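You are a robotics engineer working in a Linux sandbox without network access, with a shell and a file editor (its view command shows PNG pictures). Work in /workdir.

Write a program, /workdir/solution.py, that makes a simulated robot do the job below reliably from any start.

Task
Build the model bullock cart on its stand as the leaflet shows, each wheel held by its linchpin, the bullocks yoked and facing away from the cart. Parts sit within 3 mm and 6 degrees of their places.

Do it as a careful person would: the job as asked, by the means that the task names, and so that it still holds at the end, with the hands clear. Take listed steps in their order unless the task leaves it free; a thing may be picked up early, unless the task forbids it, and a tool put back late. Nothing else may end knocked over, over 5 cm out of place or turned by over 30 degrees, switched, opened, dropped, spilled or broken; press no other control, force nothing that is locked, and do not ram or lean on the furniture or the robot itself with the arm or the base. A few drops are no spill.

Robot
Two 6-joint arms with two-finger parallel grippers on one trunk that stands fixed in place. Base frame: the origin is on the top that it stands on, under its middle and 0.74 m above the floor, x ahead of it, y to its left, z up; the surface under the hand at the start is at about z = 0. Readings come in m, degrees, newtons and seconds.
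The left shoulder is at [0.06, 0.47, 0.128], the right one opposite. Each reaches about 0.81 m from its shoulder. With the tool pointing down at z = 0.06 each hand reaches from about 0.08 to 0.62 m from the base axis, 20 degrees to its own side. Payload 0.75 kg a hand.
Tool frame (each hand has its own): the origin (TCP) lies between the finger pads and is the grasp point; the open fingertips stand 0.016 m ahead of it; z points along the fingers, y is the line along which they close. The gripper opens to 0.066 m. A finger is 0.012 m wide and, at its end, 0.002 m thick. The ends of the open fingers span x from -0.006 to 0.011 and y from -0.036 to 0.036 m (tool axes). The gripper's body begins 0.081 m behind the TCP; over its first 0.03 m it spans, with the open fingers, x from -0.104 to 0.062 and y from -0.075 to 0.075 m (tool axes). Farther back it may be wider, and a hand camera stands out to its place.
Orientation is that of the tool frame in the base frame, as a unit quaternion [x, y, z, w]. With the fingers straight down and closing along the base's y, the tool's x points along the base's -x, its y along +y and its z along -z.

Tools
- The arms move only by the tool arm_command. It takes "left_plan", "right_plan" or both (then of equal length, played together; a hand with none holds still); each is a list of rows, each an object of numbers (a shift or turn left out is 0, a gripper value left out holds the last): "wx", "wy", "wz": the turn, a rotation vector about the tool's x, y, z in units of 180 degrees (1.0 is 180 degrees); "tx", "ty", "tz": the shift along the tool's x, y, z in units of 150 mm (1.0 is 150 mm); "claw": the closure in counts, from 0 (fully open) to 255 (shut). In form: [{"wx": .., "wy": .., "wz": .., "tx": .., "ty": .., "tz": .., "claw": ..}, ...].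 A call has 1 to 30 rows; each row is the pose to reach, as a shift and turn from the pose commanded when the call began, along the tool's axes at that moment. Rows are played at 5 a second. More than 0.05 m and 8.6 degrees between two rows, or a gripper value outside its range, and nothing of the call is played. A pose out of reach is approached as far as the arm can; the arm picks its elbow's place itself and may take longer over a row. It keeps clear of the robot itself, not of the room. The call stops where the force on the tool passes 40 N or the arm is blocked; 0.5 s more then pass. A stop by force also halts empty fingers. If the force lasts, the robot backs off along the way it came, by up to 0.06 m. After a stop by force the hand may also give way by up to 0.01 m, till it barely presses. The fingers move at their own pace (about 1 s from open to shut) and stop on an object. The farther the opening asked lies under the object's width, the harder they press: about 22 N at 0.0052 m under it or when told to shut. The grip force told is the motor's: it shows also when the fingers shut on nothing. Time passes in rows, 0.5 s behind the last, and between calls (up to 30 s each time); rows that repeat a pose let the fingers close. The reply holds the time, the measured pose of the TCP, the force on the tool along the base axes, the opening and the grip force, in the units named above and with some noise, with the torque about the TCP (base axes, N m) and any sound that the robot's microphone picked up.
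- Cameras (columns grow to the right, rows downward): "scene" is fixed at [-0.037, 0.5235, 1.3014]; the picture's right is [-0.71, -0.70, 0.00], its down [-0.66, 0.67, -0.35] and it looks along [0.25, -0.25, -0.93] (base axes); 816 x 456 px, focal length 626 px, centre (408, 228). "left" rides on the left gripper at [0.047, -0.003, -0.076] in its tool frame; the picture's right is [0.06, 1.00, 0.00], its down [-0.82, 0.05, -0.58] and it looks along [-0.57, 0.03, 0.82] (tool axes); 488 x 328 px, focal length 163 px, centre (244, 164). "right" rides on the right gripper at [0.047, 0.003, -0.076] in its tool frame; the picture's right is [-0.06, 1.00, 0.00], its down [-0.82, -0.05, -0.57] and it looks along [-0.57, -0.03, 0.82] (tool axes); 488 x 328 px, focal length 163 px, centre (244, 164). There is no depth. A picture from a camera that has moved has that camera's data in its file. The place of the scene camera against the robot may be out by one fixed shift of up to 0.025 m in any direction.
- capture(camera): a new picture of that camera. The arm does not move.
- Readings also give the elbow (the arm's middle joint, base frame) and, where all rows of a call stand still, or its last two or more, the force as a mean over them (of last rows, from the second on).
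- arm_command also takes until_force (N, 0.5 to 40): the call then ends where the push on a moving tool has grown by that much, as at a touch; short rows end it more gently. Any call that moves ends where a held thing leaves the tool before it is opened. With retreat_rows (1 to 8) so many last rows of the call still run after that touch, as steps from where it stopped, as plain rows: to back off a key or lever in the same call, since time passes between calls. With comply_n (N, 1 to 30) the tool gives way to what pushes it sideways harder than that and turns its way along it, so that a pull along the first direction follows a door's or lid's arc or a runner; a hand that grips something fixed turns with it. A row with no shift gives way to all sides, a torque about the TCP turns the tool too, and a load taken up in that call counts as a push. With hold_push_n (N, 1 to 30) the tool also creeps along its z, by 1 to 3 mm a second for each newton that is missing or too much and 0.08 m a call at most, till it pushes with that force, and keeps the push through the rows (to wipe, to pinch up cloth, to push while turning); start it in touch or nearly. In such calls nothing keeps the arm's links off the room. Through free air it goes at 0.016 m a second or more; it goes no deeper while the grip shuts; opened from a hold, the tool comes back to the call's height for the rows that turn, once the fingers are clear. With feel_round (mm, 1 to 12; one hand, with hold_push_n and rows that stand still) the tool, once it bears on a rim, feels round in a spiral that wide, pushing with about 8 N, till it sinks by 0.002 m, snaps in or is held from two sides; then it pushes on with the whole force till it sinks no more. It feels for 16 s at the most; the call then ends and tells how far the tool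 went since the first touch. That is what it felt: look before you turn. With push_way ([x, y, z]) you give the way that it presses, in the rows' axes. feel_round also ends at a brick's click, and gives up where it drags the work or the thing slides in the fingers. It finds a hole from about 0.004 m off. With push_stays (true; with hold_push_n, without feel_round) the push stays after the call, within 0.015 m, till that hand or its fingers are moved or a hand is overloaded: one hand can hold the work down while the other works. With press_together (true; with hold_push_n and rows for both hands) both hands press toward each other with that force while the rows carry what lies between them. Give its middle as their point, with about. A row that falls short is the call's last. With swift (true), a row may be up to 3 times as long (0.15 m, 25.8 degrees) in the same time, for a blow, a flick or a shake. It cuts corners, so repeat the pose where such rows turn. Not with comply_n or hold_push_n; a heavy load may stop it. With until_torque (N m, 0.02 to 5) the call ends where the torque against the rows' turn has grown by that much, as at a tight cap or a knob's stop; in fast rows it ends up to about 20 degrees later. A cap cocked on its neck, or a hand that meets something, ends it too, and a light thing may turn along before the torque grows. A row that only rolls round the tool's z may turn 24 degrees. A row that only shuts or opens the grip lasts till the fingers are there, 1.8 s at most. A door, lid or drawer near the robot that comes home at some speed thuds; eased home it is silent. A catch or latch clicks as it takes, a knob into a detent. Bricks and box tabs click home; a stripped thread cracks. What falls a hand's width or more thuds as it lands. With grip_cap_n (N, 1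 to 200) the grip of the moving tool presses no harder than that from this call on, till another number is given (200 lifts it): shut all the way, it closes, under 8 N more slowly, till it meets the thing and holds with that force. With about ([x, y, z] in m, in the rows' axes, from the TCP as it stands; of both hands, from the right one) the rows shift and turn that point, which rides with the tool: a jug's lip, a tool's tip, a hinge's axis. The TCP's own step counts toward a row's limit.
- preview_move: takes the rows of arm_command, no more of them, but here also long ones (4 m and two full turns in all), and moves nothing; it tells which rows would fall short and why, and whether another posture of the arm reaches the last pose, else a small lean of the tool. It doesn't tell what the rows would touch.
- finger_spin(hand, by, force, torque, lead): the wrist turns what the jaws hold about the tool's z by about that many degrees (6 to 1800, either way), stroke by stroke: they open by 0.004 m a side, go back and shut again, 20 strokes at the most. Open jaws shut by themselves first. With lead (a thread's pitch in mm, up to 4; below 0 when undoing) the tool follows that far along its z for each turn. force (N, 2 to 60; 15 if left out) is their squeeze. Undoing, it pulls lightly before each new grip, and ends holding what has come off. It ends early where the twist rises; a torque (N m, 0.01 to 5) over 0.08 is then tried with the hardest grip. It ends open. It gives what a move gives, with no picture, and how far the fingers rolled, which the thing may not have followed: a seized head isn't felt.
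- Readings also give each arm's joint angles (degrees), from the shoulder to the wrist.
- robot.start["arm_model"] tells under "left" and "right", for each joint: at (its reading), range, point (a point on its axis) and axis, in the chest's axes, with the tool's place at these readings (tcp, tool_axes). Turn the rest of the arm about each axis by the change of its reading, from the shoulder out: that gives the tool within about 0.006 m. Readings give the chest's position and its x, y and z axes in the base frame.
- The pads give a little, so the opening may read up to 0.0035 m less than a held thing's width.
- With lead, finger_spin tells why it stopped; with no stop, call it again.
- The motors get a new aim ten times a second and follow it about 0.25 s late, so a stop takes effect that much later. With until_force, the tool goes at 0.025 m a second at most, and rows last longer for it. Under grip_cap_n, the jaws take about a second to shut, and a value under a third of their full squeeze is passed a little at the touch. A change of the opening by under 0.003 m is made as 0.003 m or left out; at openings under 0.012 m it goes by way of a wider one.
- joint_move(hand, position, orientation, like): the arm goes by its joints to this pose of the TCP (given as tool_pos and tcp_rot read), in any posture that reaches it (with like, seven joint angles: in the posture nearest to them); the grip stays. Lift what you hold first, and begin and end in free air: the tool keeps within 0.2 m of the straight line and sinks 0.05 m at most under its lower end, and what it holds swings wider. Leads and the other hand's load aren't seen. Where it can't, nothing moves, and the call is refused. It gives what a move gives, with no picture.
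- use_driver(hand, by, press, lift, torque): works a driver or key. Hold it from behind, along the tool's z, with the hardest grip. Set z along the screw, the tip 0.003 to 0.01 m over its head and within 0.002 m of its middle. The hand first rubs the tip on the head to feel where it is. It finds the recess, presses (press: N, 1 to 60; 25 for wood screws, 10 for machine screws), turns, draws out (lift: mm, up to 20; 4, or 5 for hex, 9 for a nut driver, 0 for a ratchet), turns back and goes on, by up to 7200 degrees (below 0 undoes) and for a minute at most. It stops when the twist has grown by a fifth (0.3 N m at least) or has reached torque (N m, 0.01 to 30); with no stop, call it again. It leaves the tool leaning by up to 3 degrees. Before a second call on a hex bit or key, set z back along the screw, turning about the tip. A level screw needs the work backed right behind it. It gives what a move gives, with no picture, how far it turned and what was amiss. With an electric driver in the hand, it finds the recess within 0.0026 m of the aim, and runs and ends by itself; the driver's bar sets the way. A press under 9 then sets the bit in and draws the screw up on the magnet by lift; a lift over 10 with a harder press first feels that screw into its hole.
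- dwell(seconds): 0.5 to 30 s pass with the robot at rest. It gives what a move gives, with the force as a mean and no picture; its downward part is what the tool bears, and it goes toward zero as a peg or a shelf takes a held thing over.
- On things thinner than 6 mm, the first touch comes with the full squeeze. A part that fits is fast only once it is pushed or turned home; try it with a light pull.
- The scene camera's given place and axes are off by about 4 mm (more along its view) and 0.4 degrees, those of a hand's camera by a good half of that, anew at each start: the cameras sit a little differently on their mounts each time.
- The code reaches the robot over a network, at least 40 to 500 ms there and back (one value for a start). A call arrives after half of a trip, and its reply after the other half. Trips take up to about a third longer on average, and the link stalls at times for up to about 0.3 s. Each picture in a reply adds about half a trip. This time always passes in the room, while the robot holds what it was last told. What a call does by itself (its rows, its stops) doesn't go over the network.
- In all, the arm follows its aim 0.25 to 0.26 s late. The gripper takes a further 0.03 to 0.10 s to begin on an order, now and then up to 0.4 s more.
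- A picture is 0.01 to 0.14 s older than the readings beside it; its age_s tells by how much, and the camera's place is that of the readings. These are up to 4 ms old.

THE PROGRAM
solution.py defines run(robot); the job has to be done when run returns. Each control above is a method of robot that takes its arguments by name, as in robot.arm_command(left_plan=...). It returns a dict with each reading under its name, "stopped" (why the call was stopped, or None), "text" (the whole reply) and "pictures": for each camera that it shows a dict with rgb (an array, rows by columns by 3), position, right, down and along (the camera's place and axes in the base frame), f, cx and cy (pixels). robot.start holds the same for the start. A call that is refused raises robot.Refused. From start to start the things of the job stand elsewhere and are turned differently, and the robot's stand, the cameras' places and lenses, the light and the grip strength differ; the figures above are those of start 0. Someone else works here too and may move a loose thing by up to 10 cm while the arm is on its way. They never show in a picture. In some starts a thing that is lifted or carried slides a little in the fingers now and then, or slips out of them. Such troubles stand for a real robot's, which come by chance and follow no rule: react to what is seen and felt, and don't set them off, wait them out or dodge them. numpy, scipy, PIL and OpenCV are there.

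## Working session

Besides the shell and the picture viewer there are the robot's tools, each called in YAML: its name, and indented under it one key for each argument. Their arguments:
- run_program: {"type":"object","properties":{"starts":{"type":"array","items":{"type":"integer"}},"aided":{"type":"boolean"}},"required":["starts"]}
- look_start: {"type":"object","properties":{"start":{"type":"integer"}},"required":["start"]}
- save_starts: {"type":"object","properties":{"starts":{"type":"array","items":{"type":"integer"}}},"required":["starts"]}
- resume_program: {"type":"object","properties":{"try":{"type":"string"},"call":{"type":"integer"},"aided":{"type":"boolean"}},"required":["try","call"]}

Start 0 reads:
t: 0.0
left_tool_pos: [0.3903, 0.2436, 0.2206]
left_tcp_rot: [0.003, 1.0, 0.004, -0.006]
left_force: [-0.3, -0.1, -0.1]
left_moment: [0.04, -0.01, 0.02]
left_finger_gap: 0.066
left_finger_force: 0.1
left_joint angles: [34.4, 8.5, 0.0, 80.6, 0.0, 91.7, 34.1]
left_elbow: [0.1449, 0.4121, 0.4162]
right_tool_pos: [0.3362, -0.1056, 0.2195]
right_tcp_rot: [-0.002, 1.0, -0.007, -0.005]
right_force: [0.0, 1.0, 0.9]
right_moment: [-0.02, -0.01, -0.01]
right_finger_gap: 0.066
right_finger_force: 0.0
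right_joint angles: [52.8, 20.8, 0.0, 63.1, 0.1, 97.1, 52.5]
right_elbow: [0.158, -0.341, 0.3872]
chest position: [0.0001, 0.0, 0.1281]
chest axes: [[1.0, 0.0, 0.0], [0.0, 1.0, 0.0], [0.0, 0.0, 1.0]]
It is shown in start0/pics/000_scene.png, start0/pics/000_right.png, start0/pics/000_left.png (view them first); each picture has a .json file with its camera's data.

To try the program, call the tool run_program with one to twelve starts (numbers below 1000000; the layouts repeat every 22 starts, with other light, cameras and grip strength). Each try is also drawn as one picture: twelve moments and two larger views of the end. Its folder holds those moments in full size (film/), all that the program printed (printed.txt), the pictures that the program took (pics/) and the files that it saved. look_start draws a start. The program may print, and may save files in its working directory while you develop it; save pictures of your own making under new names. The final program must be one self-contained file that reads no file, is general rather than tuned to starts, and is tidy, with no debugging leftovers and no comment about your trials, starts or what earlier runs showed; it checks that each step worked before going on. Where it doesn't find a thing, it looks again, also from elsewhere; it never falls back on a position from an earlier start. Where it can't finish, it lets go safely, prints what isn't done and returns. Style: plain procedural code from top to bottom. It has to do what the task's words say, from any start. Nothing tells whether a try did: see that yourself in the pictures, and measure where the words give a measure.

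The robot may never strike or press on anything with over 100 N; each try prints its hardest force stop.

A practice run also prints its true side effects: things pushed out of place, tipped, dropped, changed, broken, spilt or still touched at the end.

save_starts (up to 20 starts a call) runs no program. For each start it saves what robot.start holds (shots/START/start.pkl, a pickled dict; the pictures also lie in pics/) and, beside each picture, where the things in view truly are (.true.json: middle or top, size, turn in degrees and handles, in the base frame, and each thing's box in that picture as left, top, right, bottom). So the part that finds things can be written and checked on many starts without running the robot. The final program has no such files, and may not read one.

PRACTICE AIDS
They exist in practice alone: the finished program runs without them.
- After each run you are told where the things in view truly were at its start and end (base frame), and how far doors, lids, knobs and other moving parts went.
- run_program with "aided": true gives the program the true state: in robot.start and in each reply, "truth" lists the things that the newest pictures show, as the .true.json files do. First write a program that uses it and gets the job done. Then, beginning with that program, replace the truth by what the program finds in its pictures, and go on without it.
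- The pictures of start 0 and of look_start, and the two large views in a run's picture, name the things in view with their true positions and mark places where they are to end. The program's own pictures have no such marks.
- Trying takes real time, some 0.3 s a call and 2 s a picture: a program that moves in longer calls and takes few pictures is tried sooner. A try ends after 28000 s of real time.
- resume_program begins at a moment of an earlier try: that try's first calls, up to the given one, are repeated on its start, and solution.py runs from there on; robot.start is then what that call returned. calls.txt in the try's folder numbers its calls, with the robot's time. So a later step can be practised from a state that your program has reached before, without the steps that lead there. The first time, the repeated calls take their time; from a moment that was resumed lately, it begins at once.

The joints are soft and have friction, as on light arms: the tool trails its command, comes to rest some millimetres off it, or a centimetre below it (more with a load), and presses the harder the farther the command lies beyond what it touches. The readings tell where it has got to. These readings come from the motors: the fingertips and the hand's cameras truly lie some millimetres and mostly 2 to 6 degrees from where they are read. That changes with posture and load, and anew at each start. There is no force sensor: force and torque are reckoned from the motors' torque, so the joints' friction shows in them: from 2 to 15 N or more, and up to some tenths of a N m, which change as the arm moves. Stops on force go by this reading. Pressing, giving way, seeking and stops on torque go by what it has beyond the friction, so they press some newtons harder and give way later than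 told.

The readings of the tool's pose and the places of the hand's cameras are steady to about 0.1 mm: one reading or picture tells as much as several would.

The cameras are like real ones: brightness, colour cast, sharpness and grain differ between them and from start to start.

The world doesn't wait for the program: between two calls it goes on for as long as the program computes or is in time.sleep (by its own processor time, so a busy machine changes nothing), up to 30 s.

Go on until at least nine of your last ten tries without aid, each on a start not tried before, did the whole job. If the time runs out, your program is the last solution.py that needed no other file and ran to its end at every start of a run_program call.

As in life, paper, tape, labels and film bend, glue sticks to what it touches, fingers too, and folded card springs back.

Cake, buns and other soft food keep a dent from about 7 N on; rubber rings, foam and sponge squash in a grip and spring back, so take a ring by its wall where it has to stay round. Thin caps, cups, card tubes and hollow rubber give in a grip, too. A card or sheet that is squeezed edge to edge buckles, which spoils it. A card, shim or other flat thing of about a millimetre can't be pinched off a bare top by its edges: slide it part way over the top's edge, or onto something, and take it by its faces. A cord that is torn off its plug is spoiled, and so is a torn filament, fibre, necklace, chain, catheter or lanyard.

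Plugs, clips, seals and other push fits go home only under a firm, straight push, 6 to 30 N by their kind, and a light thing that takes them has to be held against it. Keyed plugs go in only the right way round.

```bash
cd /workdir; ls -laR . | head -50; cat start0/pics/*.json; nproc; free -g; python3 -V; pip list 2>/dev/null
```

```text
.:
total 16
drwxr-xr-x  4 agent agent 4096 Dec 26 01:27 .
drwxr-xr-x 22 root  root  4096 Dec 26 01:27 ..
drwxr-xr-x  2 agent agent 4096 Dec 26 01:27 pics
drwxr-xr-x  3 agent agent 4096 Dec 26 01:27 start0

./pics:
total 8
drwxr-xr-x 2 agent agent 4096 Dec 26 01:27 .
drwxr-xr-x 4 agent agent 4096 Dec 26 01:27 ..

./start0:
total 12
drwxr-xr-x 3 agent agent 4096 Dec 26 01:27 .
drwxr-xr-x 4 agent agent 4096 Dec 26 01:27 ..
drwxr-xr-x 2 agent agent 4096 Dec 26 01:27 pics

./start0/pics:
total 1072
drwxr-xr-x 2 agent agent   4096 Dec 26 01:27 .
drwxr-xr-x 3 agent agent   4096 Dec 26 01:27 ..
-rw-r--r-- 1 agent agent    196 Jan  1  1970 000_left.json
-rw-r--r-- 1 agent agent 265906 Jan  1  1970 000_left.png
-rw-r--r-- 1 agent agent    201 Jan  1  1970 000_right.json
-rw-r--r-- 1 agent agent 266503 Jan  1  1970 000_right.png
-rw-r--r-- 1 agent agent    198 Jan  1  1970 000_scene.json
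-rw-r--r-- 1 agent agent 538069 Jan  1  1970 000_scene.png
{"position": [0.3438, 0.2408, 0.2963], "right": [-0.0557, 0.9984, 0.01], "down": [0.8248, 0.0404, 0.5641], "along": [0.5628, 0.0397, -0.8257], "f": 163.3, "cx": 244.0, "cy": 164.0, "age_s": 0.027}{"position": [0.2898, -0.1024, 0.2965], "right": [0.0549, 0.9984, -0.0134], "down": [0.8239, -0.0376, 0.5655], "along": [0.5641, -0.0421, -0.8246], "f": 163.3, "cx": 244.0, "cy": 164.0, "age_s": 0.033}{"position": [-0.037, 0.5235, 1.3014], "right": [-0.7131, -0.701, 0.0], "down": [-0.6554, 0.6667, -0.3549], "along": [0.2488, -0.2531, -0.9349], "f": 626.4, "cx": 408.0, "cy": 228.0, "age_s": 0.035}2
               total        used        free      shared  buff/cache   available
Mem:               3           0           3           0           0           3
Swap:              0           0           0
Python 3.13.15
```

View /workdir/start0/pics/000_scene.png

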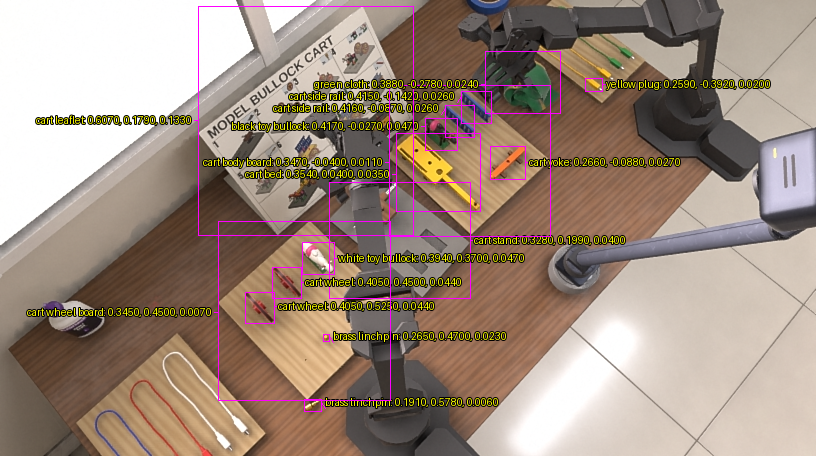

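View /workdir/start0/pics/000_right.png

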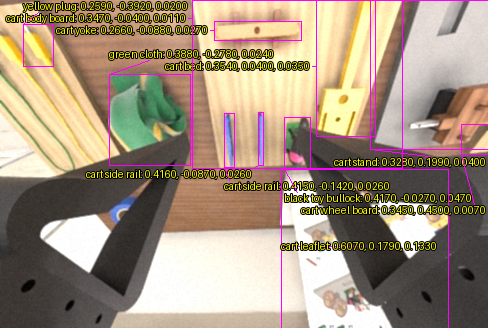

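View /workdir/start0/pics/000_left.png

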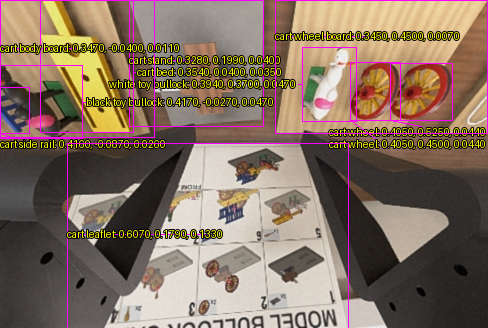

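save_starts:
  starts: [0,1,2,3,4,5,6,7,8,9,10,11,12,13,14,15,16,17,18,19]

```text
shots/0: start.pkl, pics/000_scene.true.json, pics/000_right.true.json, pics/000_left.true.json
shots/1: start.pkl, pics/000_scene.true.json, pics/000_right.true.json, pics/000_left.true.json
shots/2: start.pkl, pics/000_scene.true.json, pics/000_right.true.json, pics/000_left.true.json
shots/3: start.pkl, pics/000_scene.true.json, pics/000_right.true.json, pics/000_left.true.json
shots/4: start.pkl, pics/000_scene.true.json, pics/000_right.true.json, pics/000_left.true.json
shots/5: start.pkl, pics/000_scene.true.json, pics/000_right.true.json, pics/000_left.true.json
shots/6: start.pkl, pics/000_scene.true.json, pics/000_right.true.json, pics/000_left.true.json
shots/7: start.pkl, pics/000_scene.true.json, pics/000_right.true.json, pics/000_left.true.json
shots/8: start.pkl, pics/000_scene.true.json, pics/000_right.true.json, pics/000_left.true.json
shots/9: start.pkl, pics/000_scene.true.json, pics/000_right.true.json, pics/000_left.true.json
shots/10: start.pkl, pics/000_scene.true.json, pics/000_right.true.json, pics/000_left.true.json
shots/11: start.pkl, pics/000_scene.true.json, pics/000_right.true.json, pics/000_left.true.json
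shots/12: start.pkl, pics/000_scene.true.json, pics/000_right.true.json, pics/000_left.true.json
shots/13: start.pkl, pics/000_scene.true.json, pics/000_right.true.json, pics/000_left.true.json
shots/14: start.pkl, pics/000_scene.true.json, pics/000_right.true.json, pics/000_left.true.json
shots/15: start.pkl, pics/000_scene.true.json, pics/000_right.true.json, pics/000_left.true.json
shots/16: start.pkl, pics/000_scene.true.json, pics/000_right.true.json, pics/000_left.true.json
shots/17: start.pkl, pics/000_scene.true.json, pics/000_right.true.json, pics/000_left.true.json
shots/18: start.pkl, pics/000_scene.true.json, pics/000_right.true.json, pics/000_left.true.json
shots/19: start.pkl, pics/000_scene.true.json, pics/000_right.true.json, pics/000_left.true.json
```

```bash
cd /workdir; ls -R shots | head -40; python3 -c "
import numpy, scipy, cv2, PIL; print(numpy.__version__, scipy.__version__, cv2.__version__, PIL.__version__)"; python3 -c "import matplotlib; print(matplotlib.__version__)"; which gcc g++
```

```text
shots:
0
1
10
11
12
13
14
15
16
17
18
19
2
3
4
5
6
7
8
9

shots/0:
pics
start.pkl

shots/0/pics:
000_left.json
000_left.png
000_left.true.json
000_right.json
000_right.png
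000_right.true.json
000_scene.json
000_scene.png
000_scene.true.json

shots/1:
pics
start.pkl
2.3.5 1.16.1 4.12.0 12.3.0Traceback (most recent call last):
  File "<string>", line 1, in <module>
    import matplotlib; print(matplotlib.__version__)
    ^^^^^^^^^^^^^^^^^
ModuleNotFoundError: No module named 'matplotlib'
which: no gcc in (/usr/local/sbin:/usr/local/bin:/usr/sbin:/usr/bin:/sbin:/bin)
which: no g++ in (/usr/local/sbin:/usr/local/bin:/usr/sbin:/usr/bin:/sbin:/bin)
```

```bash
cd /workdir; cat shots/0/pics/000_scene.true.json; echo; python3 -c "
import pickle
d=pickle.load(open('shots/0/start.pkl','rb'))
for k,v in d.items():
    if k!='pictures': print(k,':',v)
print({k:{a:(b.shape if hasattr(b,'shape') else b) for a,b in v.items()} for k,v in d['pictures'].items()})
"
mkdir -p w; python3 -c "
import cv2
for c in ['scene','left','right']:
    im=cv2.imread(f'shots/0/pics/000_{c}.png'); s=2 if c=='scene' else 3
    cv2.imwrite(f'w/s0_{c}.png',cv2.resize(im,None,fx=s,fy=s,interpolation=cv2.INTER_CUBIC))
"
```

```text
{"time_s": 0.0, "things": [{"name": "cart stand", "centre": [0.328, 0.199, 0.04], "size": [0.16, 0.27, 0.079], "yaw": -86.0, "tilt": 0, "foot_top_z": [0.0, 0.079], "box": [329, 182, 470, 298]}, {"name": "cart wheel", "centre": [0.405, 0.525, 0.044], "size": [0.079, 0.079, 0.02], "yaw": 0.0, "tilt": 90, "foot_top_z": [0.004, 0.083], "box": [245, 292, 274, 323]}, {"name": "brass linchpin", "centre": [0.191, 0.578, 0.006], "size": [0.012, 0.012, 0.037], "yaw": 168.0, "tilt": 90, "foot_top_z": [0.0, 0.012], "box": [304, 399, 321, 411]}, {"name": "cart side rail", "centre": [0.416, -0.087, 0.026], "size": [0.005, 0.092, 0.043], "yaw": -91.0, "tilt": 0, "foot_top_z": [0.004, 0.047], "box": [445, 105, 474, 137]}, {"name": "cart wheel", "centre": [0.405, 0.45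, 0.044], "size": [0.079, 0.079, 0.02], "yaw": 0.0, "tilt": 90, "foot_top_z": [0.004, 0.083], "box": [272, 267, 301, 298]}, {"name": "brass linchpin", "centre": [0.265, 0.47, 0.023], "size": [0.012, 0.012, 0.037], "yaw": -90.0, "tilt": 0, "foot_top_z": [0.004, 0.041], "box": [323, 334, 329, 341]}, {"name": "cart side rail", "centre": [0.415, -0.142, 0.026], "size": [0.005, 0.092, 0.043], "yaw": -91.0, "tilt": 0, "foot_top_z": [0.004, 0.047], "box": [461, 91, 491, 123]}, {"name": "white toy bullock", "centre": [0.394, 0.37, 0.047], "size": [0.024, 0.09, 0.085], "yaw": -90.0, "tilt": 0, "foot_top_z": [0.004, 0.089], "box": [302, 242, 334, 274]}, {"name": "black toy bullock", "centre": [0.417, -0.027, 0.047], "size": [0.024, 0.09, 0.085], "yaw": -91.0, "tilt": 0, "foot_top_z": [0.004, 0.089], "box": [425, 118, 457, 150]}, {"name": "cart bed", "centre": [0.354, 0.04, 0.035], "size": [0.056, 0.231, 0.026], "yaw": -91.0, "tilt": 0, "foot_top_z": [0.022, 0.048], "box": [396, 133, 480, 211]}, {"name": "cart yoke", "centre": [0.266, -0.088, 0.027], "size": [0.1, 0.013, 0.01], "yaw": -91.0, "tilt": 0, "foot_top_z": [0.022, 0.032], "box": [490, 146, 525, 179]}, {"name": "cart body board", "centre": [0.347, -0.04, 0.011], "size": [0.26, 0.28, 0.022], "yaw": -91.0, "tilt": 0, "foot_top_z": [0.0, 0.022], "box": [389, 85, 550, 236]}, {"name": "cart leaflet", "centre": [0.607, 0.179, 0.133], "size": [0.42, 0.193, 0.265], "yaw": -91.0, "tilt": 0, "foot_top_z": [0.0, 0.265], "box": [198, 6, 413, 235]}, {"name": "green cloth", "centre": [0.388, -0.278, 0.024], "corners": [[0.304, -0.326, 0.002], [0.485, -0.333, 0.007], [0.487, -0.255, 0.001], [0.307, -0.245, 0.009]], "top_z": 0.063, "own_corners": [[0.387, -0.268, 0.001], [0.304, -0.326, 0.002], [0.439, -0.246, 0.033], [0.515, -0.295, 0.001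]], "lies_open": 0.17, "box": [485, 51, 560, 113]}, {"name": "cart wheel board", "centre": [0.345, 0.45, 0.007], "size": [0.26, 0.28, 0.014], "yaw": -90.0, "tilt": 0, "foot_top_z": [0.0, 0.014], "box": [218, 221, 390, 400]}, {"name": "yellow plug", "centre": [0.259, -0.392, 0.02], "size": [0.012, 0.012, 0.048], "yaw": -90.0, "tilt": 90, "foot_top_z": [0.014, 0.026], "box": [585, 78, 602, 91]}]}
stopped : None
text : t: 0.0
left_tool_pos: [0.3903, 0.2436, 0.2206]
left_tcp_rot: [0.003, 1.0, 0.004, -0.006]
left_force: [-0.3, -0.1, -0.1]
left_moment: [0.04, -0.01, 0.02]
left_finger_gap: 0.066
left_finger_force: 0.1
left_joint angles: [34.4, 8.5, 0.0, 80.6, 0.0, 91.7, 34.1]
left_elbow: [0.1449, 0.4121, 0.4162]
right_tool_pos: [0.3362, -0.1056, 0.2195]
right_tcp_rot: [-0.002, 1.0, -0.007, -0.005]
right_force: [0.0, 1.0, 0.9]
right_moment: [-0.02, -0.01, -0.01]
right_finger_gap: 0.066
right_finger_force: 0.0
right_joint angles: [52.8, 20.8, 0.0, 63.1, 0.1, 97.1, 52.5]
right_elbow: [0.158, -0.341, 0.3872]
chest position: [0.0001, 0.0, 0.1281]
chest axes: [[1.0, 0.0, 0.0], [0.0, 1.0, 0.0], [0.0, 0.0, 1.0]]
t : 0.0
left_tool_pos : [0.3903, 0.2436, 0.2206]
left_tcp_rot : [0.003, 1.0, 0.004, -0.006]
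left_force : [-0.3, -0.1, -0.1]
left_moment : [0.04, -0.01, 0.02]
left_finger_gap : 0.066
left_finger_force : 0.1
left_joint angles : [34.4, 8.5, 0.0, 80.6, 0.0, 91.7, 34.1]
left_elbow : [0.1449, 0.4121, 0.4162]
right_tool_pos : [0.3362, -0.1056, 0.2195]
right_tcp_rot : [-0.002, 1.0, -0.007, -0.005]
right_force : [0.0, 1.0, 0.9]
right_moment : [-0.02, -0.01, -0.01]
right_finger_gap : 0.066
right_finger_force : 0.0
right_joint angles : [52.8, 20.8, 0.0, 63.1, 0.1, 97.1, 52.5]
right_elbow : [0.158, -0.341, 0.3872]
chest position : [0.0001, 0.0, 0.1281]
chest axes : [[1.0, 0.0, 0.0], [0.0, 1.0, 0.0], [0.0, 0.0, 1.0]]
arm_model : {'left': {'at': [34.45, 8.53, 0.0, 80.63, 0.01, 91.74, 34.14], 'range': [[-175.0, 175.0], [-104.0, 70.0], [0.0, 0.0], [2.0, 178.0], [-175.0, 175.0], [-105.0, 126.0], [-175.0, 175.0]], 'point': [[0.06, 0.47, -0.048], [0.06, 0.47, 0.0], [0.06, 0.47, 0.0], [0.1452, 0.4115, 0.2879], [0.3102, 0.2984, 0.2908], [0.3926, 0.2418, 0.2923], [0.3913, 0.2428, 0.1876]], 'axis': [[0.0, 0.0, -1.0], [0.5657, 0.8246, 0.0], [0.0, 0.0, 0.0], [0.5657, 0.8246, 0.0], [-0.8246, 0.5656, -0.0147], [0.5657, 0.8246, -0.0001], [0.013, -0.0088, 0.9999]], 'slides': [False, False, False, False, False, False, False], 'tcp': [0.3901, 0.2436, 0.0926], 'tool_axes': [[-0.9999, 0.0045, 0.0122], [0.0046, 1.0, 0.0087], [-0.0122, 0.0088, -0.9999]]}, 'right': {'at': [52.8, 20.83, 0.0, 63.05, 0.07, 97.12, 52.52], 'range': [[-175.0, 175.0], [-104.0, 70.0], [0.0, 0.0], [2.0, 178.0], [-175.0, 175.0], [-105.0, 126.0], [-175.0, 175.0]], 'point': [[0.06, -0.47, -0.048], [0.06, -0.47, 0.0], [0.06, -0.47, 0.0], [0.1581, -0.3407, 0.2593], [0.2784, -0.1823, 0.2806], [0.3385, -0.1031, 0.2913], [0.3373, -0.1045, 0.1865]], 'axis': [[0.0, 0.0, 1.0], [-0.7965, 0.6046, 0.0], [0.0, 0.0, 0.0], [-0.7965, 0.6046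, 0.0], [0.6011, 0.792, 0.1067], [-0.7966, 0.6045, 0.0013], [-0.0116, -0.0132, -0.9998]], 'slides': [False, False, False, False, False, False, False], 'tcp': [0.3362, -0.1057, 0.0915], 'tool_axes': [[-0.9999, -0.0041, 0.0108], [-0.0042, 0.9999, -0.0131], [-0.0108, -0.0132, -0.9999]]}}
{'scene': {'position': (3,), 'right': (3,), 'down': (3,), 'along': (3,), 'f': 626.4, 'cx': 408.0, 'cy': 228.0, 'age_s': 0.035, 'rgb': (456, 816, 3)}, 'right': {'position': (3,), 'right': (3,), 'down': (3,), 'along': (3,), 'f': 163.3, 'cx': 244.0, 'cy': 164.0, 'age_s': 0.033, 'rgb': (328, 488, 3)}, 'left': {'position': (3,), 'right': (3,), 'down': (3,), 'along': (3,), 'f': 163.3, 'cx': 244.0, 'cy': 164.0, 'age_s': 0.027, 'rgb': (328, 488, 3)}}
```

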